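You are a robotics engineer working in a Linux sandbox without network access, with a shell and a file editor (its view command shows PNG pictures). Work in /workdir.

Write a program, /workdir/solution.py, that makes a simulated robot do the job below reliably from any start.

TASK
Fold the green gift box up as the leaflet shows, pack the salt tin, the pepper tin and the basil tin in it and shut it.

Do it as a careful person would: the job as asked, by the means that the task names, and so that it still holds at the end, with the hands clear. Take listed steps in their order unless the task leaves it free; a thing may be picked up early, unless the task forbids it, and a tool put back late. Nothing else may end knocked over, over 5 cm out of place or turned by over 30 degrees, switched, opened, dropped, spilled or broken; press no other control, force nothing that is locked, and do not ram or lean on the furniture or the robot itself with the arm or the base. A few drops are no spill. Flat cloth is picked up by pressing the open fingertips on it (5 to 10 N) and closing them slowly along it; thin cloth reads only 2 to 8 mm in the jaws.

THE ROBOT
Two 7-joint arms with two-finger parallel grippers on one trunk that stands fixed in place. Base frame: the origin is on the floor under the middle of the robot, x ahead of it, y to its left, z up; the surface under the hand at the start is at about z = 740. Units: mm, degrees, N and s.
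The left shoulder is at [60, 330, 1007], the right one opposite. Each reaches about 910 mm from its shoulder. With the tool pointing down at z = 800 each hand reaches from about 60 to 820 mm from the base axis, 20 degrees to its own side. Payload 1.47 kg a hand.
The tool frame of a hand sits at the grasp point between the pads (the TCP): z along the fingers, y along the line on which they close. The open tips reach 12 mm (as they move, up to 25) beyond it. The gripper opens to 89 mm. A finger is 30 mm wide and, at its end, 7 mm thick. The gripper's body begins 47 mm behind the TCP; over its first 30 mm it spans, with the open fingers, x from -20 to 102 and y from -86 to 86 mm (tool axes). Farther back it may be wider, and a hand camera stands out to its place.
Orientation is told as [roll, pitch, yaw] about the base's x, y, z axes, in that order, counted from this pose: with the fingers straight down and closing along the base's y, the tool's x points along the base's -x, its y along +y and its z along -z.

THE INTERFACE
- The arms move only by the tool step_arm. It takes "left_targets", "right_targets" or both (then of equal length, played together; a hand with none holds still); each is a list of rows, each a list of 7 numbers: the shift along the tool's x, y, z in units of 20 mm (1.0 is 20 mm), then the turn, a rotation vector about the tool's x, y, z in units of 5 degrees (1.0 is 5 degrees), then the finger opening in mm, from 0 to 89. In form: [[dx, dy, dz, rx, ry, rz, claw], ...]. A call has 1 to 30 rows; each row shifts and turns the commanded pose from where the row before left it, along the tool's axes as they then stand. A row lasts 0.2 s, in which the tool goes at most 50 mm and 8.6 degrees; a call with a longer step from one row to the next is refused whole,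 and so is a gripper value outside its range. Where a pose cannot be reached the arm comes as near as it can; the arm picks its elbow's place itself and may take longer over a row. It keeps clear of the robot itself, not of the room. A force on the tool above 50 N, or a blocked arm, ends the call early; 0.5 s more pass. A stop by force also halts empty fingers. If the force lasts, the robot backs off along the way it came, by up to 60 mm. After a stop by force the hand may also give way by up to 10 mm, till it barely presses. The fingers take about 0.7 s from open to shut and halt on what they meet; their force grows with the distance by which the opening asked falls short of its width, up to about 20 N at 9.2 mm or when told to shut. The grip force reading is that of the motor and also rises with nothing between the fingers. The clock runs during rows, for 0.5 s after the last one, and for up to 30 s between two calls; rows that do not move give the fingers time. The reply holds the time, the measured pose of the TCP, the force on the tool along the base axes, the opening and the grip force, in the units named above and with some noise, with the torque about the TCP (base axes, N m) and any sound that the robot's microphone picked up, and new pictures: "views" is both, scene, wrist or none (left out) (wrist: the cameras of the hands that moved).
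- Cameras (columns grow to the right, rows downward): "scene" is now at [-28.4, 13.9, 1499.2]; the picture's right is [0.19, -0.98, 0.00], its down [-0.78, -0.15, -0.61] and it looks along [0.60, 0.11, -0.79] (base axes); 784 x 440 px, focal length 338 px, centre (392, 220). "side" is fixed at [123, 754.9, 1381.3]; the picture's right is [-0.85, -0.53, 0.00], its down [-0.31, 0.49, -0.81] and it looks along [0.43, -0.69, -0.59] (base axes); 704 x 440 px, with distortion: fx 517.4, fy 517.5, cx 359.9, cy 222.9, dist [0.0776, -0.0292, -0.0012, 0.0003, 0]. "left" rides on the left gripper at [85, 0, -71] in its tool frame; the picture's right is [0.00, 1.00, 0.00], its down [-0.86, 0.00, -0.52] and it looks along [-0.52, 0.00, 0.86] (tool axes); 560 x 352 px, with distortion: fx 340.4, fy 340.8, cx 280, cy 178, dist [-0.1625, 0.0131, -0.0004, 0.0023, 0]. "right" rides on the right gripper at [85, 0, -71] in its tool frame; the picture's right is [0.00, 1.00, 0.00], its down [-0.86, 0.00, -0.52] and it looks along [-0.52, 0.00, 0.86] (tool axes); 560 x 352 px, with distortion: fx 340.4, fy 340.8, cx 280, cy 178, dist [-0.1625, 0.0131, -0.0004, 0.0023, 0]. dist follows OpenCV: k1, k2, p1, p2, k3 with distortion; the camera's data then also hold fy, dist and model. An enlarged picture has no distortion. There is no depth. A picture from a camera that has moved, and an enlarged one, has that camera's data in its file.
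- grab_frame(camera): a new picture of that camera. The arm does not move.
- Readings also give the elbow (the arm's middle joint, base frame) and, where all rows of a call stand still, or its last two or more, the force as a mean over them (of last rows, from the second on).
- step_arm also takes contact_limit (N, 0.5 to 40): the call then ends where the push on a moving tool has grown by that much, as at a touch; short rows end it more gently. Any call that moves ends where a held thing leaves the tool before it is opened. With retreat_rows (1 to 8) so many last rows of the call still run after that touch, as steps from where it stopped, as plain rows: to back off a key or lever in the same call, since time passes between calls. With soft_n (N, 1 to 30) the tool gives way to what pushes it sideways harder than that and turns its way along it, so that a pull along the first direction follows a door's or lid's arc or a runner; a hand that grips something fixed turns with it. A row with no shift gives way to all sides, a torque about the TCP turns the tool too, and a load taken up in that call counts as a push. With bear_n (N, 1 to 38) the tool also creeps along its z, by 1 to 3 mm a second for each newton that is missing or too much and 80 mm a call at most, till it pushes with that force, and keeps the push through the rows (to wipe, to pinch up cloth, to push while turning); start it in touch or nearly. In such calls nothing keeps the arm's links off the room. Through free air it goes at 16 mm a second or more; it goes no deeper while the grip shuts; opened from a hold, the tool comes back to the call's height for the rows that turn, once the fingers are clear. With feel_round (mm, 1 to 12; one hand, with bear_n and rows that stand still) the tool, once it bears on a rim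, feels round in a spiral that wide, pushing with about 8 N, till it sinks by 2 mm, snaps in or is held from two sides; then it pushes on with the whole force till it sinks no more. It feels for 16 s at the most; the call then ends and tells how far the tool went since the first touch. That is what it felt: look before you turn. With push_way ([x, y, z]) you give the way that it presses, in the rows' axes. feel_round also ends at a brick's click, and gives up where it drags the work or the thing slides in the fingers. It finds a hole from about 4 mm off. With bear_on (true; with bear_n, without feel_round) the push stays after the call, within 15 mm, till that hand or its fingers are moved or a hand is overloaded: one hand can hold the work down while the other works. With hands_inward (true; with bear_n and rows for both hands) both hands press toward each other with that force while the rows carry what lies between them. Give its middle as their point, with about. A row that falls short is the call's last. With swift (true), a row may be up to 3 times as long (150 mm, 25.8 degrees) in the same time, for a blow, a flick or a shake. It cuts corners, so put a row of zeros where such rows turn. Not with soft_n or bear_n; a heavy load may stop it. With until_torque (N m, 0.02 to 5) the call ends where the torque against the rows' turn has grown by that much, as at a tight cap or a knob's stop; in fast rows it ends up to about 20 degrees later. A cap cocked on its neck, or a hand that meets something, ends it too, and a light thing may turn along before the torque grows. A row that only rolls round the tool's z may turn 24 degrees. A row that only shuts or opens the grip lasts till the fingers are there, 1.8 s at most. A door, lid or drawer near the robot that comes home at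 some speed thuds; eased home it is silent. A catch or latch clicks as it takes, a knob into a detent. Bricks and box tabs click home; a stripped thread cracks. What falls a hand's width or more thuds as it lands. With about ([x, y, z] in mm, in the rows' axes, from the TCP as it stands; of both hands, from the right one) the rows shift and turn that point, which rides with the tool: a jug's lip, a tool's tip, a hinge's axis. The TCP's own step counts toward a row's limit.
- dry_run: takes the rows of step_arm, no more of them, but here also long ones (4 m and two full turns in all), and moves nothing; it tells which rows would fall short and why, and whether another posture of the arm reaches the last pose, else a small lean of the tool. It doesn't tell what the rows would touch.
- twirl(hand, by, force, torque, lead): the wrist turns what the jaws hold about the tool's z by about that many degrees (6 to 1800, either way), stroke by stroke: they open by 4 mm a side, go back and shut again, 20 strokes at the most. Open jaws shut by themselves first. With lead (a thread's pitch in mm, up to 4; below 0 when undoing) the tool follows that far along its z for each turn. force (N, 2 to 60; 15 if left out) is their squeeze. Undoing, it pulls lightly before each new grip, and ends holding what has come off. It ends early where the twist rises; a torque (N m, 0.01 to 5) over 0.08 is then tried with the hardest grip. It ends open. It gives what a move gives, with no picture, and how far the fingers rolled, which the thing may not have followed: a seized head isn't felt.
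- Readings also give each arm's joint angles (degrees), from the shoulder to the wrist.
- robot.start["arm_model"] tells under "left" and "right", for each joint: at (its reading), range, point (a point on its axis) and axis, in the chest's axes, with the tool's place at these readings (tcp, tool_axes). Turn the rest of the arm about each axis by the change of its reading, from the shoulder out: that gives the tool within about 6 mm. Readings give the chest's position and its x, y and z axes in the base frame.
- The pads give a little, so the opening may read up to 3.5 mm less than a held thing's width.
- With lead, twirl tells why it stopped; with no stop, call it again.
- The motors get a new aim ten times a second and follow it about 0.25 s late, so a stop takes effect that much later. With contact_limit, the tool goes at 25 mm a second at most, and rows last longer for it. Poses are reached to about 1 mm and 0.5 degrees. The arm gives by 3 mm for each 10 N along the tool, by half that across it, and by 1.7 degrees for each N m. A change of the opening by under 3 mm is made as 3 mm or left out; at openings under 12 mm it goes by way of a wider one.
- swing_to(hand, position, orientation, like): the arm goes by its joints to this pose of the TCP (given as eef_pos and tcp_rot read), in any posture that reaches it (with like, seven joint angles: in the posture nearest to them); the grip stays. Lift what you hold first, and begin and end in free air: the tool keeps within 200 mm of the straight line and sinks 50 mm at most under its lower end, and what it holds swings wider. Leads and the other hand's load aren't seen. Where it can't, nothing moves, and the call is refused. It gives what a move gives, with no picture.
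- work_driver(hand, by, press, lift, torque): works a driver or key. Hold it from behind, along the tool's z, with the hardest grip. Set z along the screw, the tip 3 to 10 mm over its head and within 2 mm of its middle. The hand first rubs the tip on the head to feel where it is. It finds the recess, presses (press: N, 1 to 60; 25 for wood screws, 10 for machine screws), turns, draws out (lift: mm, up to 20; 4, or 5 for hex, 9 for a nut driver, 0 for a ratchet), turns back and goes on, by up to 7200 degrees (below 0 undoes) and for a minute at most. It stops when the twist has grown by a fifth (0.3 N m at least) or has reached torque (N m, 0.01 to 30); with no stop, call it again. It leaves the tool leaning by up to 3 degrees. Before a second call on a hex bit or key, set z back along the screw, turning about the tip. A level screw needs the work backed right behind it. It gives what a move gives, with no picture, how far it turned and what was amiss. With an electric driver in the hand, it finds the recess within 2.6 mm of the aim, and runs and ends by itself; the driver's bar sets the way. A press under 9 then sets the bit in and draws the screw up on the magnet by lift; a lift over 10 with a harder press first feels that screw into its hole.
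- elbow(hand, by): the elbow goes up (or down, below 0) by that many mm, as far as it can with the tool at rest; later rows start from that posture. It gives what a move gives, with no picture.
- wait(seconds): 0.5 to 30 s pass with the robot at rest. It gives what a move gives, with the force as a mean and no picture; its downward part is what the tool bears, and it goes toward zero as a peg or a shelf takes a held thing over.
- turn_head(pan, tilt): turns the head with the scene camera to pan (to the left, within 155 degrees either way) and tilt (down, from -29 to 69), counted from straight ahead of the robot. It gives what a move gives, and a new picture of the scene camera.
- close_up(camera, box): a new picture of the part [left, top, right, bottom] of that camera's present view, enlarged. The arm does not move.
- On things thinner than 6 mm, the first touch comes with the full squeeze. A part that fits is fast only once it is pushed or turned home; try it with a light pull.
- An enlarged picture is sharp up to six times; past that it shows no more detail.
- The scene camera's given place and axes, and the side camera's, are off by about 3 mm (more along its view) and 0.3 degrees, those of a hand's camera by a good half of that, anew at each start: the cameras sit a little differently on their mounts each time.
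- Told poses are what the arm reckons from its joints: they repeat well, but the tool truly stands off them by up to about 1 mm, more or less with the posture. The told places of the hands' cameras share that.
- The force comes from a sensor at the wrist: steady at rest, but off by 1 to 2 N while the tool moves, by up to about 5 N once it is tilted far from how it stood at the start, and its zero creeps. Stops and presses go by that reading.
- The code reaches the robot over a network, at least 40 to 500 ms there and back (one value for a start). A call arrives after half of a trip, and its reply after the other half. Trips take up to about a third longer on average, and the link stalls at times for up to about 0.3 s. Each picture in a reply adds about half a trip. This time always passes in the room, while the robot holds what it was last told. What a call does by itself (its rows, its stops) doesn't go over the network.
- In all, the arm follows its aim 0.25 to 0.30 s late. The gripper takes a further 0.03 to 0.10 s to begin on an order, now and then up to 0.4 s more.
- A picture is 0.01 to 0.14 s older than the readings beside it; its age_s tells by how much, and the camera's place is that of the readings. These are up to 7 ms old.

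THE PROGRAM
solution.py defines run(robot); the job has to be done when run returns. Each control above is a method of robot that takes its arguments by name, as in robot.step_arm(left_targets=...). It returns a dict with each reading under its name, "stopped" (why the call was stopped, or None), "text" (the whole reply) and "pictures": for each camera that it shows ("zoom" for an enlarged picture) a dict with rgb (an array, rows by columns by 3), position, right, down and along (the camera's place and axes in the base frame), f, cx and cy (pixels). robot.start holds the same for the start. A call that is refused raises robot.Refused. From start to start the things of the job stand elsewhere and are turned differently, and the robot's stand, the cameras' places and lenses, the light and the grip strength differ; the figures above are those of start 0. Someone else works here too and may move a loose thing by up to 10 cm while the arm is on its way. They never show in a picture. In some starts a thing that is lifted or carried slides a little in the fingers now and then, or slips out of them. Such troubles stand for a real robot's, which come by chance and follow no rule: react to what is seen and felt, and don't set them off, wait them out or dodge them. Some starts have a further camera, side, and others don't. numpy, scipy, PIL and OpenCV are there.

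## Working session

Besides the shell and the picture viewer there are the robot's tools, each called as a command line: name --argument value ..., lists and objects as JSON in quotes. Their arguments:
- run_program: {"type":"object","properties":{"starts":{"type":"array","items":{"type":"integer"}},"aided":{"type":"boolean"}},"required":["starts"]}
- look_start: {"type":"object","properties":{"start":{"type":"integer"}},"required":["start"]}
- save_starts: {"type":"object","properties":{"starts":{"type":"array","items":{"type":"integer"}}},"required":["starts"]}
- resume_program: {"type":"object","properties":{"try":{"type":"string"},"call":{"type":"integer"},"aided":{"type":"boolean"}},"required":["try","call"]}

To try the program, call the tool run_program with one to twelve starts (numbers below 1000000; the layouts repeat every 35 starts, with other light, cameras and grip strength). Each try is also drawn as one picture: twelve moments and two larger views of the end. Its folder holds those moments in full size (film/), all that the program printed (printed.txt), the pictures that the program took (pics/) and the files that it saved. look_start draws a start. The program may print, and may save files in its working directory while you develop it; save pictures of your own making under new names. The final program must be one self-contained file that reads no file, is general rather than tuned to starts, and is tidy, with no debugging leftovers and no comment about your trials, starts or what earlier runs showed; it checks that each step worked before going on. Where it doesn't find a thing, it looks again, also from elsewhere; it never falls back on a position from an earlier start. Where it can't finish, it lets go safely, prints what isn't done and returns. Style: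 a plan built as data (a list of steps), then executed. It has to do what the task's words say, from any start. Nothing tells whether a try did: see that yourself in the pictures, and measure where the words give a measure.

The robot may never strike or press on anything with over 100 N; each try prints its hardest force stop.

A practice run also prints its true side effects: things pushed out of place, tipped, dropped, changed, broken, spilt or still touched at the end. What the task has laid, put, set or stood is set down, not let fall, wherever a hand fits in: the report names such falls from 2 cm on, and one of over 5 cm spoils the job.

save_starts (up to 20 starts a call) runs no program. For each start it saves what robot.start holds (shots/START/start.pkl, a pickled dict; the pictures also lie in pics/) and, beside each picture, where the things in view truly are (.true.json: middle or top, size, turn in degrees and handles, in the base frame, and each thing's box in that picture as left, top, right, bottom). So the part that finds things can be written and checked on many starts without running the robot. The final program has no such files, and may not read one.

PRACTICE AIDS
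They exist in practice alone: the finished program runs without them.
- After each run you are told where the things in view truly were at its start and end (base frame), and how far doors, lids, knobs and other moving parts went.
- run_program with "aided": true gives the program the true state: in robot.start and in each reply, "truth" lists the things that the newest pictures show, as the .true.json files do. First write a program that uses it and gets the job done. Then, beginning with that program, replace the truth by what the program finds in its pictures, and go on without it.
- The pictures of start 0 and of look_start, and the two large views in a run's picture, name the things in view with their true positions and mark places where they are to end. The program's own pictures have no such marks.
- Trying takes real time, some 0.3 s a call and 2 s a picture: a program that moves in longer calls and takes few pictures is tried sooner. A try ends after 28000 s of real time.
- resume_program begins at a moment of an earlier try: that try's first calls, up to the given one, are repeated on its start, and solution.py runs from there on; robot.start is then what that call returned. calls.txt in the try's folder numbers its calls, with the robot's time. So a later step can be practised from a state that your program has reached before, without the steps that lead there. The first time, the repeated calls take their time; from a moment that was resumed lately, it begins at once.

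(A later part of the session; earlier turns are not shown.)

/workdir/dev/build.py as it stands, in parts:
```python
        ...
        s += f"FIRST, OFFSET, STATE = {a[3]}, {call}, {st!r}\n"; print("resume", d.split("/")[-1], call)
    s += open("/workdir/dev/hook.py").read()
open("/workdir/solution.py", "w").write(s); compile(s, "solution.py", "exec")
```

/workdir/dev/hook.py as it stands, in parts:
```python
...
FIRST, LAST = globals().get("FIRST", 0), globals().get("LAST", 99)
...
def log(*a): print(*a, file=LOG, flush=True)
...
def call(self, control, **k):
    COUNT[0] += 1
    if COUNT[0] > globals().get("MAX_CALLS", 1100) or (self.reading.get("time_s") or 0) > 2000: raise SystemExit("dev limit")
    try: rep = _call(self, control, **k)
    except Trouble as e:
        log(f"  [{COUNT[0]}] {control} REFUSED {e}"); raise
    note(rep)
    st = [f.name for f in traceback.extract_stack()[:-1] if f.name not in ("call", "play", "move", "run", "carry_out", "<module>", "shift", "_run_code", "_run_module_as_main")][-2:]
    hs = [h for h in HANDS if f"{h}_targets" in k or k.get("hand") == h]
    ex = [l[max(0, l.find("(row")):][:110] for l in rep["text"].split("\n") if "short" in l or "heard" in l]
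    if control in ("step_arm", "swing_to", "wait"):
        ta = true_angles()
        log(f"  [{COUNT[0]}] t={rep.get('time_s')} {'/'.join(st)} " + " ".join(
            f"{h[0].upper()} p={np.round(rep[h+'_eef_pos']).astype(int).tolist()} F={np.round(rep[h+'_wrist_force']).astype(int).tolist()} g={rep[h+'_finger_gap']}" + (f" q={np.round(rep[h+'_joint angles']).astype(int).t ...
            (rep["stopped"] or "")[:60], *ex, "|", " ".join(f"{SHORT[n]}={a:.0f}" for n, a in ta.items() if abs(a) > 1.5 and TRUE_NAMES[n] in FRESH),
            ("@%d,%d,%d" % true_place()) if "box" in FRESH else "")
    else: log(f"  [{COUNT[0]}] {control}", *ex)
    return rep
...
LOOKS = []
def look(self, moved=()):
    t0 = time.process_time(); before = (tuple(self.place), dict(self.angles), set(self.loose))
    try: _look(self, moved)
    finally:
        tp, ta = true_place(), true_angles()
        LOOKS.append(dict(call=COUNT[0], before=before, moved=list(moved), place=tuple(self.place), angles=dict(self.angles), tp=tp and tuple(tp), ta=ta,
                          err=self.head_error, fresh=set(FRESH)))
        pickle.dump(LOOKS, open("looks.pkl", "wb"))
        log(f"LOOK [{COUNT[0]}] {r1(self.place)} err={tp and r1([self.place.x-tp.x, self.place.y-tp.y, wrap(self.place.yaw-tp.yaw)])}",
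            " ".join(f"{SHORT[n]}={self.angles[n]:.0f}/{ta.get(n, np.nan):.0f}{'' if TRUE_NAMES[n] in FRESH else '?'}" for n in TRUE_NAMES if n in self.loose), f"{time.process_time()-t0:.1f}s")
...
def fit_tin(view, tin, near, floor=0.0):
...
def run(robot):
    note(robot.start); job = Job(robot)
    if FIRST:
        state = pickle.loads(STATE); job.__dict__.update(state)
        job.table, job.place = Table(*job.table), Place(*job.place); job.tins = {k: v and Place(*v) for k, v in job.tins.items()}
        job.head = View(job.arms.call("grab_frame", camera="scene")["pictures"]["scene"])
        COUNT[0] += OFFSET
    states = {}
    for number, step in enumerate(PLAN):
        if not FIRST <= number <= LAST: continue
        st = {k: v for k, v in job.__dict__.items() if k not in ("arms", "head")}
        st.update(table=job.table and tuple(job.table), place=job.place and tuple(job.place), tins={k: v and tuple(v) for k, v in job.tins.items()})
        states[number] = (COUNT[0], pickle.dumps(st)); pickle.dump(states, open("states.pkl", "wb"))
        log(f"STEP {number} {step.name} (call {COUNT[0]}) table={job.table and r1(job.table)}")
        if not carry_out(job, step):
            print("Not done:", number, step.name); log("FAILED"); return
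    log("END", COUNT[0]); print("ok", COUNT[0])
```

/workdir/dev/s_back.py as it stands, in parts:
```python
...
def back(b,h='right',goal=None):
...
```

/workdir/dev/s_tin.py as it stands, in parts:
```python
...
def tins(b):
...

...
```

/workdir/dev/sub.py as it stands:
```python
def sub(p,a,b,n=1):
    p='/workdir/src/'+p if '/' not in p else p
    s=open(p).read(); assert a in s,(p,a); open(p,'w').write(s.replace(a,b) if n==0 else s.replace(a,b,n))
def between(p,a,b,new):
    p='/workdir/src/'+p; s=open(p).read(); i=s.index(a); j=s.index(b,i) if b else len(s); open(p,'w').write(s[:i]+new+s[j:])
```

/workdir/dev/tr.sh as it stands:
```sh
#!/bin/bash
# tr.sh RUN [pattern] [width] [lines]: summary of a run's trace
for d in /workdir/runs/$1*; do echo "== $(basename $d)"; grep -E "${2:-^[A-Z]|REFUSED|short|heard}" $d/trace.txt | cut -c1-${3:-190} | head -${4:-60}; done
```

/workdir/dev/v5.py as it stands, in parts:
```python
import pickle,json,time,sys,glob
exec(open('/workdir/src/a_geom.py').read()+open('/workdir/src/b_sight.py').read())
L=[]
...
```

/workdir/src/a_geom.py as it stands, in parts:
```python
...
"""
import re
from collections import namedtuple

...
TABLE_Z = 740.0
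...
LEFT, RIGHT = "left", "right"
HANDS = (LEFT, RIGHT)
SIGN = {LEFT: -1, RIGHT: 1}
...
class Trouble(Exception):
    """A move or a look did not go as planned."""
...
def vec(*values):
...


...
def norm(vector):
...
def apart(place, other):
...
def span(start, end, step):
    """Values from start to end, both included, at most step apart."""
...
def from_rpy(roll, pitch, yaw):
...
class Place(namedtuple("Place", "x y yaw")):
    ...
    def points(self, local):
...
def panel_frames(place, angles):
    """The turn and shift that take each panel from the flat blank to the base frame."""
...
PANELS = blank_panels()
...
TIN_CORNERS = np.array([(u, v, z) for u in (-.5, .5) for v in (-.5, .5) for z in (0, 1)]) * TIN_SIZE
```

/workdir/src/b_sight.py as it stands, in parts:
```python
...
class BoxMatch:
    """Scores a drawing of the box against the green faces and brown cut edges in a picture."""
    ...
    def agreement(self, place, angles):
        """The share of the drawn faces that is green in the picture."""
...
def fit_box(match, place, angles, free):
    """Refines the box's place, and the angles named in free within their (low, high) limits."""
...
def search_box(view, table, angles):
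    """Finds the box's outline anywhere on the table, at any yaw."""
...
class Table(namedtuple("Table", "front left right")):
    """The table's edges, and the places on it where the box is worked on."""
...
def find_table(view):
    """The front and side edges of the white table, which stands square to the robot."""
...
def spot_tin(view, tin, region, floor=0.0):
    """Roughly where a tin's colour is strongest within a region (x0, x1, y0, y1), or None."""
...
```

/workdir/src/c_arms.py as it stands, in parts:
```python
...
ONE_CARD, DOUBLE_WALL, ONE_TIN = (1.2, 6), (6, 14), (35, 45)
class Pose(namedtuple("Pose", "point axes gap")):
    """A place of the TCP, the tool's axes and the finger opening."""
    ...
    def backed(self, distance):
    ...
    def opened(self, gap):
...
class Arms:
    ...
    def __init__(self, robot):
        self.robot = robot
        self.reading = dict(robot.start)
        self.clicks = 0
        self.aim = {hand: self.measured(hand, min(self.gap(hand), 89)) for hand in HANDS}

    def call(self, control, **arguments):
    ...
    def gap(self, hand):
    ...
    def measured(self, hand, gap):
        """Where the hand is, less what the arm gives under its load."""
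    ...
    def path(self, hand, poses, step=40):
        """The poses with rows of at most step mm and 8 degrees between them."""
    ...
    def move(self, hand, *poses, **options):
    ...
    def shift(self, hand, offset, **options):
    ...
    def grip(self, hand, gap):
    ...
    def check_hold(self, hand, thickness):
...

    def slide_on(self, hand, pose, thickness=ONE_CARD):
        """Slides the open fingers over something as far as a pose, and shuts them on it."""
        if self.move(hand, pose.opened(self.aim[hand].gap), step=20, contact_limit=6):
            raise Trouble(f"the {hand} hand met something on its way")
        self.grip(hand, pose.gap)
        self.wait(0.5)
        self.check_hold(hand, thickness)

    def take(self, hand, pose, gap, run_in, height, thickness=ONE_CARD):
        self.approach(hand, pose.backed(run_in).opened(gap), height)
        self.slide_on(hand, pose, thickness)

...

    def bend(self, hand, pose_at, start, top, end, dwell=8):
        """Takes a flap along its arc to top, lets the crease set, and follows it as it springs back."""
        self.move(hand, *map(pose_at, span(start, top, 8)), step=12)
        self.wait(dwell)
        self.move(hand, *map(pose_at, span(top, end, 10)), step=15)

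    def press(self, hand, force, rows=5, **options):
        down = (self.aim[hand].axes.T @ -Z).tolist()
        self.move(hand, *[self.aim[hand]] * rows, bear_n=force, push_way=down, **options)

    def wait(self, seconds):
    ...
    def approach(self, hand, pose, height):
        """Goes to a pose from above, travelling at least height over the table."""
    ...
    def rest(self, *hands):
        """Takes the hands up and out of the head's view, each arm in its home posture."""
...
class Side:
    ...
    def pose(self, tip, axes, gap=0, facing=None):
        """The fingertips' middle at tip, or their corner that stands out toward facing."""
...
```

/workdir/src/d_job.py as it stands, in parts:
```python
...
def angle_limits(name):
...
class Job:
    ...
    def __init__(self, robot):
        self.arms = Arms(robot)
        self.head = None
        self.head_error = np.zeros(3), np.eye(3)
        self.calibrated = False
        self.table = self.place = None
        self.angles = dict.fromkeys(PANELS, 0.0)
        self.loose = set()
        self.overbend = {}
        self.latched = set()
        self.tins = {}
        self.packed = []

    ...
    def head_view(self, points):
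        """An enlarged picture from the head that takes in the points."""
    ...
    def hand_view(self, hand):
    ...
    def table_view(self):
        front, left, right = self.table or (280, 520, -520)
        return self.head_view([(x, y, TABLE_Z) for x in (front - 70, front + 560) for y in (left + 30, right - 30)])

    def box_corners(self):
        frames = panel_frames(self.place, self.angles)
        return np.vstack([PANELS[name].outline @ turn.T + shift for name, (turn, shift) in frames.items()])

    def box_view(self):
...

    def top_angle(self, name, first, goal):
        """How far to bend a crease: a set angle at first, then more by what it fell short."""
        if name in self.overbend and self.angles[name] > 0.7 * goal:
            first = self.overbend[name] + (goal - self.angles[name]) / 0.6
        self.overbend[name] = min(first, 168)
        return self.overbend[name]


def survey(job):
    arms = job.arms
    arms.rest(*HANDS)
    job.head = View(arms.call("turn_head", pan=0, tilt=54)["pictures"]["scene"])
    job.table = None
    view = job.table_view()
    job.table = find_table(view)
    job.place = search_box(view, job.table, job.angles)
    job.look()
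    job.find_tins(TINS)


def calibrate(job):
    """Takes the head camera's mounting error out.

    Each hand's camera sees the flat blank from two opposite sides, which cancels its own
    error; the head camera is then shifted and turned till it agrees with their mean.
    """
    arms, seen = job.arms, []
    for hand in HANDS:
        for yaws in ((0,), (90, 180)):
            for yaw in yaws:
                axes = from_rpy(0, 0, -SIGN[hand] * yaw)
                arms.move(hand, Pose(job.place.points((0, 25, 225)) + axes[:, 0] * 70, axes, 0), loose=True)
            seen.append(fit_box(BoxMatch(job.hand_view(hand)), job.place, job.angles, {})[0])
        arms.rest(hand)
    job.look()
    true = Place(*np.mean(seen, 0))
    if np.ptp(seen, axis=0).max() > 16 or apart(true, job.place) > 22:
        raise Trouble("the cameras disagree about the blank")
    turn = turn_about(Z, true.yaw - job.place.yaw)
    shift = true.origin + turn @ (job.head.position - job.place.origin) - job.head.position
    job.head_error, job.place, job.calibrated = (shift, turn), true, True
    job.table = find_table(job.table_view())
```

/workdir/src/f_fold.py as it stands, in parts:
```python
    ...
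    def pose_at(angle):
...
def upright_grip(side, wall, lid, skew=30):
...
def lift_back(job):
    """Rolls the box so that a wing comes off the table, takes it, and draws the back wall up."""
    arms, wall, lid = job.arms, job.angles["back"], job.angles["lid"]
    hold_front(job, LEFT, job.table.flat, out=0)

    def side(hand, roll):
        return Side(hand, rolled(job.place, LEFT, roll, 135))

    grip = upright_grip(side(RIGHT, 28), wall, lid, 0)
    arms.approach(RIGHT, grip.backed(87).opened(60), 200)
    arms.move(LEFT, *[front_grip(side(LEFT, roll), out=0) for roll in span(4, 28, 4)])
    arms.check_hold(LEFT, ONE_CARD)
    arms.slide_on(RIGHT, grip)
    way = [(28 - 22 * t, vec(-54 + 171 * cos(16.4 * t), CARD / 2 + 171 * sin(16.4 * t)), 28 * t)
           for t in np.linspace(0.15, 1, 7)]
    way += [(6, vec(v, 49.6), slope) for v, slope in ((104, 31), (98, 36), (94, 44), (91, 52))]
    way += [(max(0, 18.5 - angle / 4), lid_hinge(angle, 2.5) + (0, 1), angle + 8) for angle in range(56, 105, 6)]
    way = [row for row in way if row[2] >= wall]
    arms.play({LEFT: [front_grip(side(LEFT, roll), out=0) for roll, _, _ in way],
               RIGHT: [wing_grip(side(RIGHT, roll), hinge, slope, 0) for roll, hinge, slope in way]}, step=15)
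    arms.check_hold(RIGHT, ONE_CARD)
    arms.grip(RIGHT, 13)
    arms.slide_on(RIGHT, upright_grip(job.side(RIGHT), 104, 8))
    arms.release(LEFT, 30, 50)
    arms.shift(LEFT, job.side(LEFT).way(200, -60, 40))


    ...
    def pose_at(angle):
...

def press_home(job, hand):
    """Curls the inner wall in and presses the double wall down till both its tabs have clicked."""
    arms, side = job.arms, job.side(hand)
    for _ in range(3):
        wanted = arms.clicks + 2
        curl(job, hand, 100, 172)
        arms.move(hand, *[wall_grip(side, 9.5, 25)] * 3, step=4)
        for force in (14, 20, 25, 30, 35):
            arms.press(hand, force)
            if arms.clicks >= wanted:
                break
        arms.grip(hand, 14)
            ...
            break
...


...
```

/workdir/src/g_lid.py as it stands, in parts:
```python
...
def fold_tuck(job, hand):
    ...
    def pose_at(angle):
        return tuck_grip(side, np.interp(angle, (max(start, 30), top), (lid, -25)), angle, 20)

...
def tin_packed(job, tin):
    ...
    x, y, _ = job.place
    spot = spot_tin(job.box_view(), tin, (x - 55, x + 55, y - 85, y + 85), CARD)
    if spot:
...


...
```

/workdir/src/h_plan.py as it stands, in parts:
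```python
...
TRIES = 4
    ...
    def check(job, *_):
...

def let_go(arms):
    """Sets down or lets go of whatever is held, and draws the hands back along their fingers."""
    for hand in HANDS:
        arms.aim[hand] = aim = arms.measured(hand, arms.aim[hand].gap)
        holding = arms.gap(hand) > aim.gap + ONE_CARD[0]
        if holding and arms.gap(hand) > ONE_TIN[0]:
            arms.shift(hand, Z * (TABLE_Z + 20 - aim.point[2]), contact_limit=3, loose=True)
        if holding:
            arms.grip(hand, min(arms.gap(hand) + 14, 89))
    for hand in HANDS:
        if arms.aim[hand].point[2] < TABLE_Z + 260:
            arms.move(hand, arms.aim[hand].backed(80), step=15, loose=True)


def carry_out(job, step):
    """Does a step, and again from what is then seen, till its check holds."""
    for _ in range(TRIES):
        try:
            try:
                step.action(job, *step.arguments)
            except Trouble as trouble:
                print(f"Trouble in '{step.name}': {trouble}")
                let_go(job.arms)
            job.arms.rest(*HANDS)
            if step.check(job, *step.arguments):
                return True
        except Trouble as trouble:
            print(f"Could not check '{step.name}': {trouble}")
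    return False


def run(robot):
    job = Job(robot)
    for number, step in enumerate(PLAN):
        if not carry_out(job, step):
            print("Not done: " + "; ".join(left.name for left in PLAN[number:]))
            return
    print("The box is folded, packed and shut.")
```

```bash
cd /workdir; cat dev/s_lid.py | head -120
```

```text
def lid_axes(th):
    """along the lid and its inner normal; th=0 upright, 90 shut"""
    return V(0,-sind(th),cosd(th)),V(0,-cosd(th),-sind(th))
HL=V(0,52.5,64)
def tuck_grip(g,th,t=0,s=-11,gap=0,u=15):
    l,_=lid_axes(th); e,_=lid_axes(th+t); R=frame(g.D(*-e),g.D(-1,0,0))
    p,R,_=g.at(HL+X*u+l*105+e*s,R,0); return p,R,gap
def grasp_tuck(b,o,cB,th):
    g=Fr(b,o,cB); over(b,o,tuck_grip(g,th,s=75,gap=50),290); b.go(o,tuck_grip(g,th,gap=50),step=25)
    b.go(o,tuck_grip(g,th),(None,),(None,)); g.log('tuck'); qs(b,o)
def wing_pose(f,th,a,r=38):
    l,n=lid_axes(th); d=X*cosd(a)+n*sind(a); m=-X*sind(a)+n*cosd(a)
    return f.at(HL+X*77+l*60+d*r-m*1.3,frame(f.D(-1,0,0),f.D(*l)),0,n=m)
def fold_wing(b,h,cB,th,top=148):
    f=Fr(b,h,cB); A=lambda a: wing_pose(f,th,a); s=A(-22)
    over(b,h,(s[0]+f.D(50,0,0),s[1],0),230); b.go(h,s)
    for aa in (np.arange(-22,40,12),np.arange(50,100,12),np.r_[np.arange(110,top,12),top]):
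        b.go(h,*[A(a) for a in aa],step=12); f.log(f'wing {aa[-1]}')
    b.call('wait',seconds=8); f.log('dwell')
    b.go(h,*[A(a) for a in np.r_[np.arange(top,70,-15),70]],step=15); b.go(h,(b.cmd[h][0]+f.D(70,0,0),)); f.log('off')
def leave_tuck(b,o,cB,th,t=0,s=-11):
    g=Fr(b,o,cB); b.go(o,tuck_grip(g,th,t,s,gap=40),(None,),(None,)); b.go(o,tuck_grip(g,th,t,s=75,gap=40))
def hold_wall(b,h,cB,v=-10,n=18):
    f=Fr(b,h,cB); R=f.R(20,35,0); hold(b,h,(85.5,v,65.6),R,z=160,n=n); f.log('holder')
def fold_tuck(b,o,cB,th,top=118,th1=-25):
    g=Fr(b,o,cB); b.go(o,tuck_grip(g,th,gap=16),(None,),tuck_grip(g,th,s=18,gap=16),tuck_grip(g,th,s=18),(None,),(None,))
    T=lambda t,**k: tuck_grip(g,np.interp(t,[30,top],[th,th1]),t,18,**k)
    for tt in (np.arange(0,41,8),np.arange(48,81,8),np.r_[np.arange(88,top,8),top]):
        b.go(o,*[T(t) for t in tt]); g.log(f'tuck {tt[-1]}'); qs(b,o)
    b.call('wait',seconds=3)
    b.go(o,*[T(t) for t in np.r_[np.arange(top,65,-8),65]]); leave_tuck(b,o,cB,np.interp(65,[30,top],[th,th1]),65,18); g.log('off')
def stop_pose(f,d=0): return f.at((58,-55.3-d,54),f.R(65,62,-45),0,n=(0,1,0))
def back_stop(f,d=0): return f.at((50,55.3+d,35),f.R(115,55,35),0,n=(0,-1,0))
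def vee(f,th,r,lean=0,t=None,gap=89,u=-20,d=40):
    l,n=lid_axes(th); P=HL+X*u+l*r+n*.5
    if t is not None:
        e,m=lid_axes(th+t); c=HL+X*u+l*105+e*d-m*.5-P; gap=np.linalg.norm(c); lean=np.degrees(np.arctan2(-c[2],-c[1]))
    return f.at(P+V(0,-cosd(lean),-sind(lean))*gap/2,f.R(90,0,-lean),gap)
def shut(b,A,B,cB):
    fa,fb=Fr(b,A,cB),Fr(b,B,cB)
    s=stop_pose(fb,25); over(b,B,(s[0]+fb.D(60,0,10),s[1],0),150); b.go(B,s); b.go(B,stop_pose(fb,0),step=10); qs(b,B)
    P=lambda th:vee(fa,th,np.interp(th,[-30,0,50],[104,94,72]),np.interp(th,[30,55],[0,-12]))
    over(b,A,P(-30),250); qs(b,A)
    for tt in (range(-30,31,6),(36,42,48,52,55)):
        b.go(A,*[P(th) for th in tt],step=12); fa.log(f'lid {tt[-1]}')
    s=stop_pose(fb,25); e=back_stop(fb,20); b.go(B,s,(s[0]+fb.D(90,-10,10),),(e[0]+fb.D(90,0,10),e[1]),e); b.go(B,back_stop(fb),step=8); qs(b,B)
    b.go(A,*[vee(fa,55,72,-12,gap=g) for g in np.arange(89,65,-3.2)]); fa.log('near')
    Q=lambda th,t:vee(fa,th,72,t=t)
    for tt in ((61,70,80),(88,95,102),(109,116,116)):
        b.go(A,*[Q(55,t) for t in tt],step=12); fa.log(f'tuck {tt[-1]}'); fb.log()
    for tt in ((58,61),(64,67)):
        b.go(A,*[Q(th,116) for th in tt],step=12); fa.log(f'lid {tt[-1]}')
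    b.go(A,*[vee(fa,67,72,l,gap=g) for l,g in zip(np.linspace(36,0,9),np.linspace(42,70,9))]); fa.log('open')
    for tt in ((70,74,78),(81,84,87),(89,90),(91,)):
        b.go(A,*[vee(fa,th,76,gap=70) for th in tt],step=12); fa.log(f'lid {tt[-1]}')
    b.call('wait',seconds=3); b.go(A,*[vee(fa,th,76,gap=70) for th in (88,84,78,70,60)],step=12); fa.log('off')
    b.go(B,e,(e[0]+fb.D(90,0,10),))
```

```bash
cd /workdir; python3 - <<'E'
import sys; sys.path.insert(0,'dev')
from sub import *
sub('f_fold.py','''    arms.approach(RIGHT, grip.backed(87).opened(60), 200)
''','''    arms.approach(RIGHT, grip.backed(87).opened(60), 200)
    arms.call("elbow", hand=RIGHT, by=100)
''')
sub('f_fold.py','''    arms.grip(RIGHT, 13)
    arms.slide_on(RIGHT, upright_grip(job.side(RIGHT), 104, 8))
''','''    arms.grip(RIGHT, 13)
    arms.move(RIGHT, upright_grip(job.side(RIGHT), 104, 8).opened(13))
    arms.grip(RIGHT, 0)
    arms.check_hold(RIGHT, ONE_CARD)
''')
sub('d_job.py','''    job.head_error, job.place, job.calibrated = (shift, turn), true, True
    job.table = find_table(job.table_view())
''','''    error = true.origin - job.place.origin
    job.table = Table(*(job.table + error[[0, 1, 1]]))
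    job.head_error, job.place, job.calibrated = (shift, turn), true, True
''')
between('c_arms.py','    def slide_on','    def take','''    def slide_on(self, hand, pose, thickness=ONE_CARD):
        """Slides the open fingers over something as far as a pose, and shuts them on it."""
        self.opening[hand] = self.aim[hand].gap
        if self.move(hand, pose.opened(self.opening[hand]), step=20, contact_limit=6):
            raise Trouble(f"the {hand} hand met something on its way")
        self.grip(hand, pose.gap)
        self.wait(0.5)
        self.check_hold(hand, thickness)

''')
sub('c_arms.py','''        self.clicks = 0
''','''        self.clicks = 0
        self.opening = dict.fromkeys(HANDS, 30)
''')
between('c_arms.py','    def bend(','    def press','''    def bend(self, hand, pose_at, start, top, end, dwell=8):
        """Takes a flap along its arc to top, lets the crease set, and follows it as it springs back."""
        try:
            self.move(hand, *map(pose_at, span(start, top, 8)), step=12)
            self.wait(dwell)
        finally:
            reached = min(span(end, top, 2), key=lambda angle: norm(pose_at(angle).point - self.aim[hand].point))
            self.move(hand, *map(pose_at, span(reached, end, 10)), step=15)

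''')
between('d_job.py','    def look(','    def top_angle','''    def other_views(self):
        """Pictures of the table from the hands' cameras, for what the head does not see."""
        for x, y, hand in itertools.product((330, 560), (60, 300), HANDS):
            self.arms.move(hand, Pose(vec(x, -SIGN[hand] * y, TABLE_Z + 300), from_rpy(0, 0, -SIGN[hand] * 10), 89))
            view = self.hand_view(hand)
            self.arms.rest(hand)
            yield view

    def sightings(self):
        """Views of the box, each with a rough place: where it was, then wherever it turns up."""
        if self.place:
            yield self.box_view(self.place), self.place
        for _ in range(2):
            place = search_box(self.table_view(), self.table, self.angles)
            yield self.box_view(place), place
        for view in self.other_views():
            yield view, search_box(view, self.table, self.angles)

    def look(self, moved=()):
        """Measures the box's place and the creases just moved; other loose ones may have crept."""
        self.loose |= set(moved)
        free = {name: angle_limits(name) if name in moved else (angle - 12, angle + 12)
                for name, angle in self.angles.items() if name in self.loose}
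        for view, rough in self.sightings():
            match = BoxMatch(view)
            place, angles = fit_box(match, rough, self.angles, free)
            if match.agreement(place, angles) > 0.85 and apart(place, rough) < 40:
                self.place, self.angles = place, angles
                return
        raise Trouble("the box is not seen as expected")

    def find_tins(self, tins):
        """Finds tins on the table; those that are hidden are sought with the hands' cameras."""
        region = (self.table.front - 10, self.table.front + 520, self.table.right - 10, self.table.left + 10)
        view = self.table_view()
        for tin in tins:
            place = spot_tin(view, tin, region)
            if place:
                around = place.points(TIN_CORNERS * (4, 2.3, 1))
                place = fit_tin(self.head_view(around), tin, place)
            self.tins[tin] = place or self.seek_tin(tin, region)

    def seek_tin(self, tin, region):
        for view in self.other_views():
            place = spot_tin(view, tin, region)
            place = place and fit_tin(view, tin, place)
            if place:
                return place
        raise Trouble(f"the {tin} tin is nowhere on the table")

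''')
between('d_job.py','    def box_corners','    def other_views','''    def box_view(self, place):
        frames = panel_frames(place, self.angles)
        corners = np.vstack([PANELS[name].outline @ turn.T + shift for name, (turn, shift) in frames.items()])
        return self.head_view(np.vstack([corners + (50, 50, 40), corners - (50, 50, 0)]))

''')
sub('g_lid.py','job.box_view()','job.box_view(job.place)')
sub('a_geom.py','import re\n','import itertools\nimport re\n')
sub('d_job.py','''    job.table = None
    view = job.table_view()
    job.table = find_table(view)
    job.place = search_box(view, job.table, job.angles)
    job.look()
''','''    job.table = find_table(job.head_view([(x, y, TABLE_Z) for x in (210, 840) for y in (-550, 550)]))
    job.look()
''')
sub('d_job.py','self.table or (280, 520, -520)','self.table')
between('h_plan.py','def let_go','def run','''def let_go(arms):
    """Sets down or lets go of whatever is held, and draws the hands back along their fingers."""
    for hand in HANDS:
        arms.aim[hand] = aim = arms.measured(hand, arms.aim[hand].gap)
        holding = arms.gap(hand) > aim.gap + ONE_CARD[0]
        if holding and arms.gap(hand) > ONE_TIN[0]:
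            arms.shift(hand, Z * (TABLE_Z + 20 - aim.point[2]), contact_limit=3, loose=True)
        if holding:
            arms.grip(hand, arms.opening[hand])
    for hand in HANDS:
        if arms.aim[hand].point[2] < TABLE_Z + 260:
            arms.move(hand, arms.aim[hand].backed(85), step=15, loose=True)


def worked(job, step):
    """Takes the hands clear and checks a step; None where that cannot be seen."""
    for _ in range(2):
        try:
            job.arms.rest(*HANDS)
            return step.check(job, *step.arguments)
        except Trouble as trouble:
            print(f"Could not check '{step.name}': {trouble}")
    return None


def carry_out(job, step):
    """Does a step, and again from what is then seen, till its check holds."""
    for _ in range(TRIES):
        try:
            step.action(job, *step.arguments)
        except Trouble as trouble:
            print(f"Trouble in '{step.name}': {trouble}")
            with contextlib.suppress(Trouble):
                let_go(job.arms)
        outcome = worked(job, step)
        if outcome is None or outcome:
            return bool(outcome)
    return False


''')
sub('a_geom.py','import itertools\n','import contextlib\nimport itertools\n')
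sub('g_lid.py','(lid, -25))','(lid, 93 - top))')
sub('dev/hook.py','before = (tuple(self.place),','before = (self.place and tuple(self.place),')
sub('dev/hook.py','"run", "carry_out",','"run", "carry_out", "worked",')
sub('dev/hook.py','("step_arm", "swing_to", "wait")','("step_arm", "swing_to", "wait", "elbow")')
E
python3 dev/build.py dev 12 065_start5 6
```

```text
resume 065_start5 122
```

resume_program --try "065_start5" --call 122 --aided true

```text
start 5: the program ran to its end; ended at 725 s after 217 calls; force stops 0; side effects: none; picture: runs/066_start5/film.png
truly, at the start (base frame, mm): green gift box middle [469.0, -56.0, 741.0], turned -101.0 degrees; salt tin middle [376.0, 243.0, 749.0], turned -24.0 degrees; green gift box inside top [472.0, -57.0, 743.0], turned -101.0 degrees; pepper tin middle [341.0, -255.0, 749.0], turned 132.0 degrees; basil tin middle [599.0, -263.0, 749.0], turned 136.0 degrees; green gift box left inner wall middle [503.0, 129.0, 741.0], turned to 0.0 degrees (shut 90.0, open 0.0); green gift box left wall top middle [497.0, 96.0, 741.0], turned to 0.0 degrees (shut 90.0, open 0.0); green gift box left front ear middle [406.0, 66.0, 741.0], turned to -0.0 degrees (shut 90.0, open 0.0); green gift box left outer wall middle [491.0, 62.0, 741.0], turned to -0.0 degrees (shut 90.0, open 0.0); green gift box left back ear middle [571.0, 35.0, 741.0], turned to 0.0 degrees (shut 90.0, open 0.0); green gift box front wall middle [385.0, -41.0, 741.0], turned to 0.0 degrees (shut 90.0, open 0.0); green gift box back wall middle [553.0, -72.0, 741.0], turned to -0.0 degrees (shut 90.0, open 0.0); green gift box right inner wall middle [434.0, -242.0, 741.0], turned to 0.0 degrees (shut 90.0, open 0.0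); green gift box right wall top middle [440.0, -209.0, 741.0], turned to 0.0 degrees (shut 90.0, open 0.0); green gift box left lid wing middle [654.0, 11.0, 741.0], turned to 0.0 degrees (shut 90.0, open 0.0); green gift box right outer wall middle [446.0, -174.0, 741.0], turned to -0.0 degrees (shut 90.0, open 0.0)
truly, at the end (base frame, mm): green gift box middle [492.0, -5.0, 741.0], turned -89.0 degrees; salt tin middle [366.0, 282.0, 749.0], turned 0.0 degrees; green gift box inside top [496.0, -5.0, 743.0], turned -89.0 degrees; pepper tin middle [337.0, -324.0, 749.0], turned 180.0 degrees; basil tin middle [599.0, -263.0, 749.0], turned 136.0 degrees; green gift box right lid wing middle [562.0, -104.0, 855.0], turned to -0.7 degrees (shut 90.0, open 0.0); green gift box left lid wing middle [559.0, 97.0, 855.0], turned to -1.3 degrees (shut 90.0, open 0.0); green gift box right wall top middle [493.0, -90.0, 805.0], turned to 87.4 degrees (shut 90.0, open 0.0); green gift box left wall top middle [491.0, 81.0, 805.0], turned to 86.4 degrees (shut 90.0, open 0.0); green gift box right front ear middle [462.0, -90.0, 772.0], turned to 89.5 degrees (shut 90.0, open 0.0); green gift box right outer wall middle [493.0, -93.0, 773.0], turned to 89.6 degrees (shut 90.0, open 0.0); green gift box right inner wall middle [493.0, -86.0, 774.0], turned to 91.9 degrees (shut 90.0, open 0.0); green gift box left outer wall middle [490.0, 84.0, 773.0], turned to 89.6 degrees (shut 90.0, open 0.0); green gift box left front ear middle [460.0, 80.0, 772.0], turned to 89.5 degrees (shut 90.0, open 0.0); green gift box right back ear middle [523.0, -89.0, 772.0], turned to 89.5 degrees (shut 90.0, open 0.0); green gift box left inner wall middle [491.0, 77.0, 774.0], turned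 to 92.9 degrees (shut 90.0, open 0.0)
truly, parts that move: green gift box left inner wall turns from 90 (shut) to 0 (open) degrees: 0 at the start, 0 to 113.4 on the way, 92.9 at the end; green gift box left wall top turns from 90 (shut) to 0 (open) degrees: 0 at the start, 0 to 89.7 on the way, 86.4 at the end; green gift box left front ear turns from 90 (shut) to 0 (open) degrees: -0 at the start, -26.2 to 147 on the way, 89.5 at the end; green gift box left outer wall turns from 90 (shut) to 0 (open) degrees: -0 at the start, -0 to 90.4 on the way, 89.6 at the end; green gift box left back ear turns from 90 (shut) to 0 (open) degrees: 0 at the start, -1.2 to 149.6 on the way, 89.5 at the end; green gift box front wall turns from 90 (shut) to 0 (open) degrees: 0 at the start, 0 to 145.9 on the way, 89.3 at the end; green gift box back wall turns from 90 (shut) to 0 (open) degrees: -0 at the start, -0.1 to 136.9 on the way, 89.9 at the end; green gift box right inner wall turns from 90 (shut) to 0 (open) degrees: 0 at the start, -0.1 to 119.7 on the way, 91.9 at the end
ok 339
```

```bash
cd /workdir; dev/tr.sh 066 "" 230; sed -n 1,32p runs/066_start5/trace.txt | cut -c1-230
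```

```text
== 066_start5
STEP 6 fold the back wall up (call 123) table=[288.0, 468.0, -482.0]
LOOK [155] [437.4, -5.2, -0.2] err=[0.4, -0.2, -0.2] fr=86/86? ba=83/80? li=4/8? 1.1s
STEP 7 fold the left ears in (call 155) table=[288.0, 468.0, -482.0]
LOOK [185] [489.5, -3.2, 0.0] err=[-0.5, -0.1, 0.0] fr=87/87? ba=77/73? li=1/7? lfe=91/87 lbe=89/89? 1.3s
STEP 8 fold the right ears in (call 185) table=[288.0, 468.0, -482.0]
LOOK [215] [490.0, -3.2, 0.0] err=[0.0, 0.8, 0.0] fr=88/87? ba=75/72? li=3/7? lfe=92/87 lbe=90/89? rfe=86/87 rbe=90/90 1.1s
STEP 9 fold the right side up (call 215) table=[288.0, 468.0, -482.0]
LOOK [242] [490.0, -2.9, 0.0] err=[0.0, 1.1, 0.0] fr=87/87? ba=75/73? li=3/6? lfe=90/87 lbe=90/89? rfe=81/87 rbe=78/88 ro=49/50 rt=51/32 ri=45/64 1.3s
STEP 10 fold the left side up and latch it (call 242) table=[288.0, 468.0, -482.0]
  [262] t=575.2 press_home/press L p=[499, 82, 780] F=[-4, 5, 19] g=11.2 q=[-38, 52, 74, 133, -104, 56, -77]  heard: click, click | fr=88 ba=91 lfe=90 lbe=90 lo=90 lt=80 li=99 rt=32 ri=64 rw=-2 @493,-2,-2
LOOK [276] [488.4, -3.5, -0.3] err=[-0.7, -0.5, 0.7] li=5/4? rfe=87/87 rbe=76/88 ro=51/50 rt=46/32 ri=49/64 1.0s
STEP 11 open the lid wide (call 276) table=[288.0, 468.0, -482.0]
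LOOK [300] [489.1, -3.8, -0.1] err=[-0.9, 0.2, -0.2] li=-16/-16? rfe=86/87 rbe=76/88 ro=50/50 rt=43/32 ri=54/64 1.3s
STEP 12 latch the right side (call 300) table=[288.0, 468.0, -482.0]
  [325] t=701.5 press_home/press R p=[498, -88, 780] F=[-5, -4, 13] g=10.4 q=[-37, 46, 71, 134, -103, 51, -75]  heard: click, click | lfe=90 lbe=90 lo=90 lt=88 li=93 rfe=90 rbe=90 ro=90 rt=80 ri=100 @493,-4,2
LOOK [339] [491.6, -4.4, 1.0] err=[-0.4, 0.6, -0.0] li=-15/-16? 0.5s
END 339
  [1] grab_frame
STEP 6 fold the back wall up (call 123) table=[288.0, 468.0, -482.0]
  [124] t=232.7 take/approach L p=[313, 36, 879] F=[0, -1, 0] g=40.0 q=[-88, 13, 139, 143, -16, 46, -28]  | fr=86 lfe=-12 rfe=-12 @376,-3,-1
  [125] t=233.7 take/approach L p=[313, 36, 852] F=[0, 0, 0] g=40.0 q=[-86, 9, 136, 145, -14, 40, -30]  | fr=86 lfe=-12 rfe=-12 @376,-3,-1
  [126] t=236.7 take/slide_on L p=[316, 37, 798] F=[0, 0, 0] g=40.0 q=[-83, -3, 133, 147, -1, 28, -40]  | fr=86 lfe=-12 rfe=-12 @376,-3,-1
  [127] t=238.5 slide_on/grip L p=[317, 36, 798] F=[0, 0, 0] g=2.9 q=[-83, -3, 133, 147, -2, 28, -40]  | fr=86 lfe=-12 rfe=-12 @374,-3,-1
  [128] t=239.8 slide_on/wait L p=[317, 36, 798] F=[0, 0, 0] g=2.9 R p=[440, -340, 1020] F=[0, 0, 0] g=0.0  | fr=86 lfe=-12 rfe=-12 @374,-3,-1
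  [129] t=241.9 lift_back/hold_front L p=[381, 35, 798] F=[0, -1, 0] g=2.9 q=[-95, -14, 138, 135, 16, 36, -60]  | fr=90 lfe=-12 rfe=-12 @435,-4,0
  [130] t=246.3 lift_back/approach R p=[610, -164, 939] F=[0, 0, 0] g=60.0 q=[-63, 67, 81, 108, -5, 48, 5]  | fr=90 lfe=-12 rfe=-12 @435,-4,0
  [131] t=247.5 lift_back/approach R p=[610, -163, 898] F=[0, 0, 0] g=60.0 q=[-62, 71, 78, 108, -8, 45, 3]  | fr=90 lfe=-12 rfe=-12 @435,-3,0
  [132] t=249.2 fold_back/lift_back R p=[609, -162, 898] F=[0, 0, 0] g=60.0 q=[-49, 45, 57, 107, 34, 51, -24]  | fr=90 lfe=-12 rfe=-12 @435,-3,0
  [133] t=251.6 fold_back/lift_back L p=[382, 74, 837] F=[0, 0, 0] g=2.9 q=[-101, 5, 133, 149, 48, 27, -101]  | fr=90 lfe=-12 lo=12 lt=8 li=7 rfe=-12 @436,13,0
  [134] t=256.0 lift_back/slide_on R p=[609, -86, 857] F=[0, 0, 0] g=60.0 q=[-39, 51, 56, 107, 35, 40, -25]  | fr=90 lfe=-12 lo=11 lt=8 li=7 rfe=-12 @436,13,0
  [135] t=257.8 slide_on/grip R p=[609, -86, 857] F=[0, 0, 0] g=2.9 q=[-39, 51, 56, 107, 35, 40, -25]  | fr=90 lfe=-12 lo=11 lt=8 li=7 rfe=-12 @436,13,0
  [136] t=259.1 slide_on/wait L p=[382, 74, 837] F=[1, 0, 0] g=2.9 R p=[609, -86, 857] F=[0, 0, 0] g=2.9  | fr=90 lfe=-12 lo=11 lt=8 li=7 rfe=-12 @436,13,0
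  [137] t=264.3 fold_back/lift_back L p=[380, 35, 798] F=[-4, 2, 4] g=3.2 q=[-97, -14, 140, 135, 15, 36, -59] R p=[454, -116, 856] F=[3, 0, 3] g=3.2 q=[-81, 90, 70, 139, 6, 32, -137]  | fr=90 ba=100 li=12 lfe=-12 rfe=-12 @433,-4,-
  [138] t=266.8 lift_back/grip R p=[454, -116, 857] F=[1, 0, 0] g=13.1 q=[-81, 90, 70, 140, 6, 31, -137]  | fr=92 ba=98 li=11 lfe=-12 rfe=-12 @434,-5,-1
  [139] t=268.4 fold_back/lift_back R p=[452, -113, 865] F=[1, -1, 0] g=13.1 q=[-78, 62, 82, 154, 8, 5, -119]  | fr=91 ba=98 li=11 lfe=-12 rfe=-12 @434,-4,-1
  [140] t=270.0 lift_back/grip R p=[452, -113, 866] F=[2, -1, 1] g=3.2 q=[-78, 62, 82, 154, 8, 5, -119]  | fr=91 ba=100 li=11 lfe=-12 rfe=-12 @434,-5,-1
  [141] t=271.9 release/grip L p=[381, 34, 798] F=[-1, 0, 0] g=30.1 q=[-97, -14, 140, 135, 15, 35, -59]  | fr=86 ba=99 li=12 lfe=-12 rfe=-12 rw=-2 @433,-4,-2
  [142] t=273.1 lift_back/release L p=[382, 35, 848] F=[-1, 0, -1] g=30.1 q=[-92, -6, 134, 134, 6, 42, -52]  | fr=86 ba=98 li=13 tu=-3 lfe=-12 rfe=-12 ro=2 rw=-7 @439,2,-6
  [143] t=275.1 fold_back/lift_back L p=[323, 234, 888] F=[0, 0, 0] g=30.1 q=[-118, 42, 139, 158, -31, 60, -45]  | fr=86 ba=97 li=14 lfe=-12 rfe=-12 ro=2 rw=-5 @436,1,-5
  [144] t=278.1 fold_back/bend R p=[385, -112, 821] F=[1, 1, 4] g=3.2 q=[-83, 84, 56, 169, -20, -24, -157]  | fr=86 ba=136 li=10 rfe=-12 @432,-4,0
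  [145] t=298.9 bend/wait L p=[323, 234, 889] F=[0, 0, 0] g=30.1 R p=[385, -112, 821] F=[-1, 0, 3] g=3.2  | fr=86 ba=137 li=10 rfe=-12 rbe=-3 @432,-4,0
  [146] t=302.5 fold_back/bend R p=[482, -113, 871] F=[0, 0, -1] g=3.2 q=[-73, 58, 81, 142, 9, 19, -105]  | fr=86 ba=89 li=8 lfe=-12 rfe=-12 @437,-5,0
  [147] t=304.6 release/grip R p=[482, -113, 871] F=[0, 0, 0] g=69.6 q=[-73, 58, 81, 142, 9, 20, -105]  | fr=86 ba=80 li=8 lfe=-12 rfe=-12 @437,-5,0
  [148] t=306.0 fold_back/release R p=[476, -188, 915] F=[0, 0, 0] g=69.6 q=[-90, 55, 89, 142, 9, 35, -105]  | li=8 lfe=-12 rfe=-12 @437,-5,0
  [149] t=307.6 rest/lift L p=[323, 234, 1020] F=[0, 0, 0] g=30.1 q=[-117, 48, 149, 141, -22, 84, -46]  | fr=86 ba=80 li=8 rfe=-12 @437,-5,0
  [150] t=309.4 rest L p=[441, 339, 1020] F=[1, 0, 0] g=30.1 q=[-104, 45, 122, 124, -37, 86, -99]  | fr=86 ba=80 li=8 rfe=-12 @437,-5,0
  [151] t=310.5 rest L p=[440, 340, 1020] F=[0, 0, 0] g=30.1 q=[-103, 47, 122, 124, -38, 86, -97]  | fr=86 ba=80 li=8 rfe=-12 @437,-5,0
  [152] t=312.0 rest/lift R p=[477, -188, 1021] F=[0, 0, -1] g=69.6 q=[-98, 52, 105, 137, 12, 45, -95]  | ba=80 li=8 rfe=-12 @437,-5,0
  [153] t=314.8 rest R p=[441, -340, 1021] F=[0, 0, 0] g=69.6 q=[-113, 36, 126, 125, -29, 80, -106]  | lfe=-12 rfe=-12 @437,-5,0
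```

View /workdir/runs/066_start5/film.png

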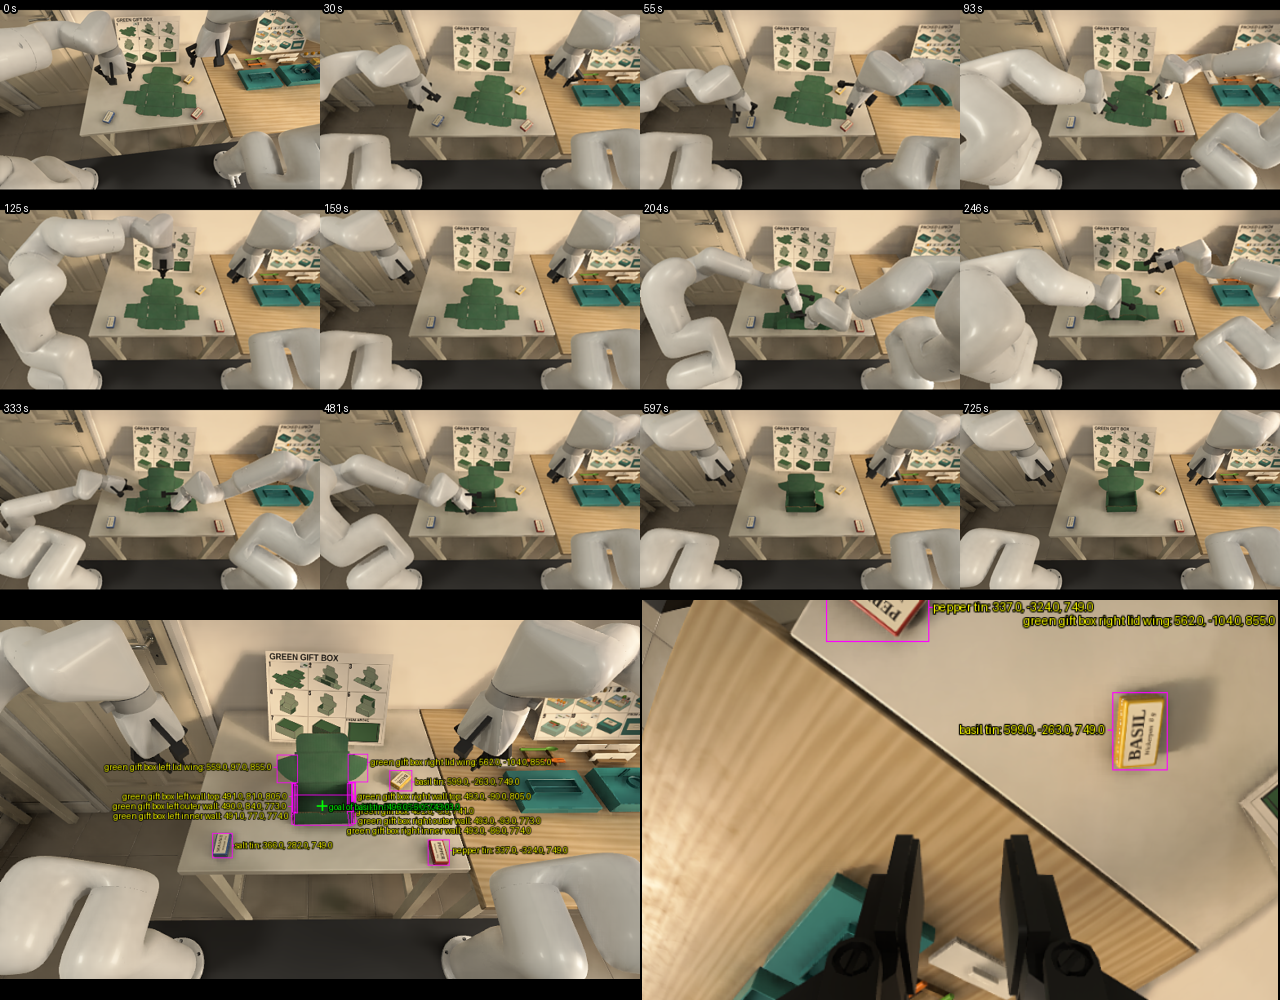

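```bash
cd /workdir; python3 - <<'E'
import sys; sys.path.insert(0,'dev')
from sub import *
sub('dev/hook.py','if not FIRST <= number <= LAST: continue','if not FIRST <= number <= LAST + 1: continue')
sub('dev/hook.py','''        log(f"STEP {number}''','''        if number > LAST: break
        log(f"STEP {number}''')
E
python3 dev/build.py dev 19 066_start5 12
```

```text
resume 066_start5 300
```

resume_program --try "066_start5" --call 300 --aided true

```text
start 5: the program ran to its end; ended at 1086 s after 244 calls; force stops 0; side effects: none; picture: runs/067_start5/film.png
truly, at the start (base frame, mm): green gift box middle [469.0, -56.0, 741.0], turned -101.0 degrees; salt tin middle [376.0, 243.0, 749.0], turned -24.0 degrees; green gift box inside top [472.0, -57.0, 743.0], turned -101.0 degrees; pepper tin middle [341.0, -255.0, 749.0], turned 132.0 degrees; basil tin middle [599.0, -263.0, 749.0], turned 136.0 degrees; green gift box left inner wall middle [503.0, 129.0, 741.0], turned to 0.0 degrees (shut 90.0, open 0.0); green gift box left wall top middle [497.0, 96.0, 741.0], turned to 0.0 degrees (shut 90.0, open 0.0); green gift box left front ear middle [406.0, 66.0, 741.0], turned to -0.0 degrees (shut 90.0, open 0.0); green gift box left outer wall middle [491.0, 62.0, 741.0], turned to -0.0 degrees (shut 90.0, open 0.0); green gift box left back ear middle [571.0, 35.0, 741.0], turned to 0.0 degrees (shut 90.0, open 0.0); green gift box front wall middle [385.0, -41.0, 741.0], turned to 0.0 degrees (shut 90.0, open 0.0); green gift box back wall middle [553.0, -72.0, 741.0], turned to -0.0 degrees (shut 90.0, open 0.0); green gift box right inner wall middle [434.0, -242.0, 741.0], turned to 0.0 degrees (shut 90.0, open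 0.0); green gift box right wall top middle [440.0, -209.0, 741.0], turned to 0.0 degrees (shut 90.0, open 0.0); green gift box left lid wing middle [654.0, 11.0, 741.0], turned to 0.0 degrees (shut 90.0, open 0.0); green gift box right outer wall middle [446.0, -174.0, 741.0], turned to -0.0 degrees (shut 90.0, open 0.0)
truly, at the end (base frame, mm): green gift box middle [490.0, -3.0, 741.0], turned -90.0 degrees; salt tin middle [491.0, 54.0, 752.0], turned 0.0 degrees; green gift box inside top [494.0, -3.0, 743.0], turned -90.0 degrees; pepper tin middle [492.0, 14.0, 752.0], turned 180.0 degrees; basil tin middle [492.0, -43.0, 752.0], turned 179.0 degrees; green gift box right lid wing middle [538.0, -80.0, 862.0], turned to 89.8 degrees (shut 90.0, open 0.0); green gift box left lid wing middle [538.0, 75.0, 862.0], turned to 89.2 degrees (shut 90.0, open 0.0); green gift box right wall top middle [491.0, -88.0, 805.0], turned to 87.6 degrees (shut 90.0, open 0.0); green gift box left wall top middle [490.0, 83.0, 805.0], turned to 86.4 degrees (shut 90.0, open 0.0); green gift box right outer wall middle [491.0, -91.0, 773.0], turned to 89.6 degrees (shut 90.0, open 0.0); green gift box right front ear middle [460.0, -88.0, 772.0], turned to 89.5 degrees (shut 90.0, open 0.0); green gift box left outer wall middle [490.0, 86.0, 773.0], turned to 89.6 degrees (shut 90.0, open 0.0); green gift box right inner wall middle [491.0, -84.0, 774.0], turned to 91.7 degrees (shut 90.0, open 0.0); green gift box left front ear middle [460.0, 82.0, 772.0], turned to 89.5 degrees (shut 90.0, open 0.0); green gift box left inner wall middle [490.0, 79.0, 774.0], turned to 92.9 degrees (shut 90.0, open 0.0); green gift box left back ear middle [520.0, 82.0, 771.0], turned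 to 89.5 degrees (shut 90.0, open 0.0)
truly, parts that move: green gift box left inner wall turns from 90 (shut) to 0 (open) degrees: 0 at the start, 0 to 113.4 on the way, 92.9 at the end; green gift box left wall top turns from 90 (shut) to 0 (open) degrees: 0 at the start, 0 to 89.7 on the way, 86.4 at the end; green gift box left front ear turns from 90 (shut) to 0 (open) degrees: -0 at the start, -12.1 to 147 on the way, 89.5 at the end; green gift box left outer wall turns from 90 (shut) to 0 (open) degrees: -0 at the start, -0 to 90.4 on the way, 89.6 at the end; green gift box left back ear turns from 90 (shut) to 0 (open) degrees: 0 at the start, -1.2 to 149.6 on the way, 89.5 at the end; green gift box front wall turns from 90 (shut) to 0 (open) degrees: 0 at the start, 0 to 91.5 on the way, 89.5 at the end; green gift box back wall turns from 90 (shut) to 0 (open) degrees: -0 at the start, -0.1 to 136.9 on the way, 90.6 at the end; green gift box right inner wall turns from 90 (shut) to 0 (open) degrees: 0 at the start, 0 to 119.7 on the way, 91.7 at the end
Trouble in 'pack the basil tin': the right hand met something on its way
Trouble in 'pack the basil tin': the right hand met something on its way
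Trouble in 'pack the basil tin': the right hand met something on its way
Not done: 18 pack the basil tin
```

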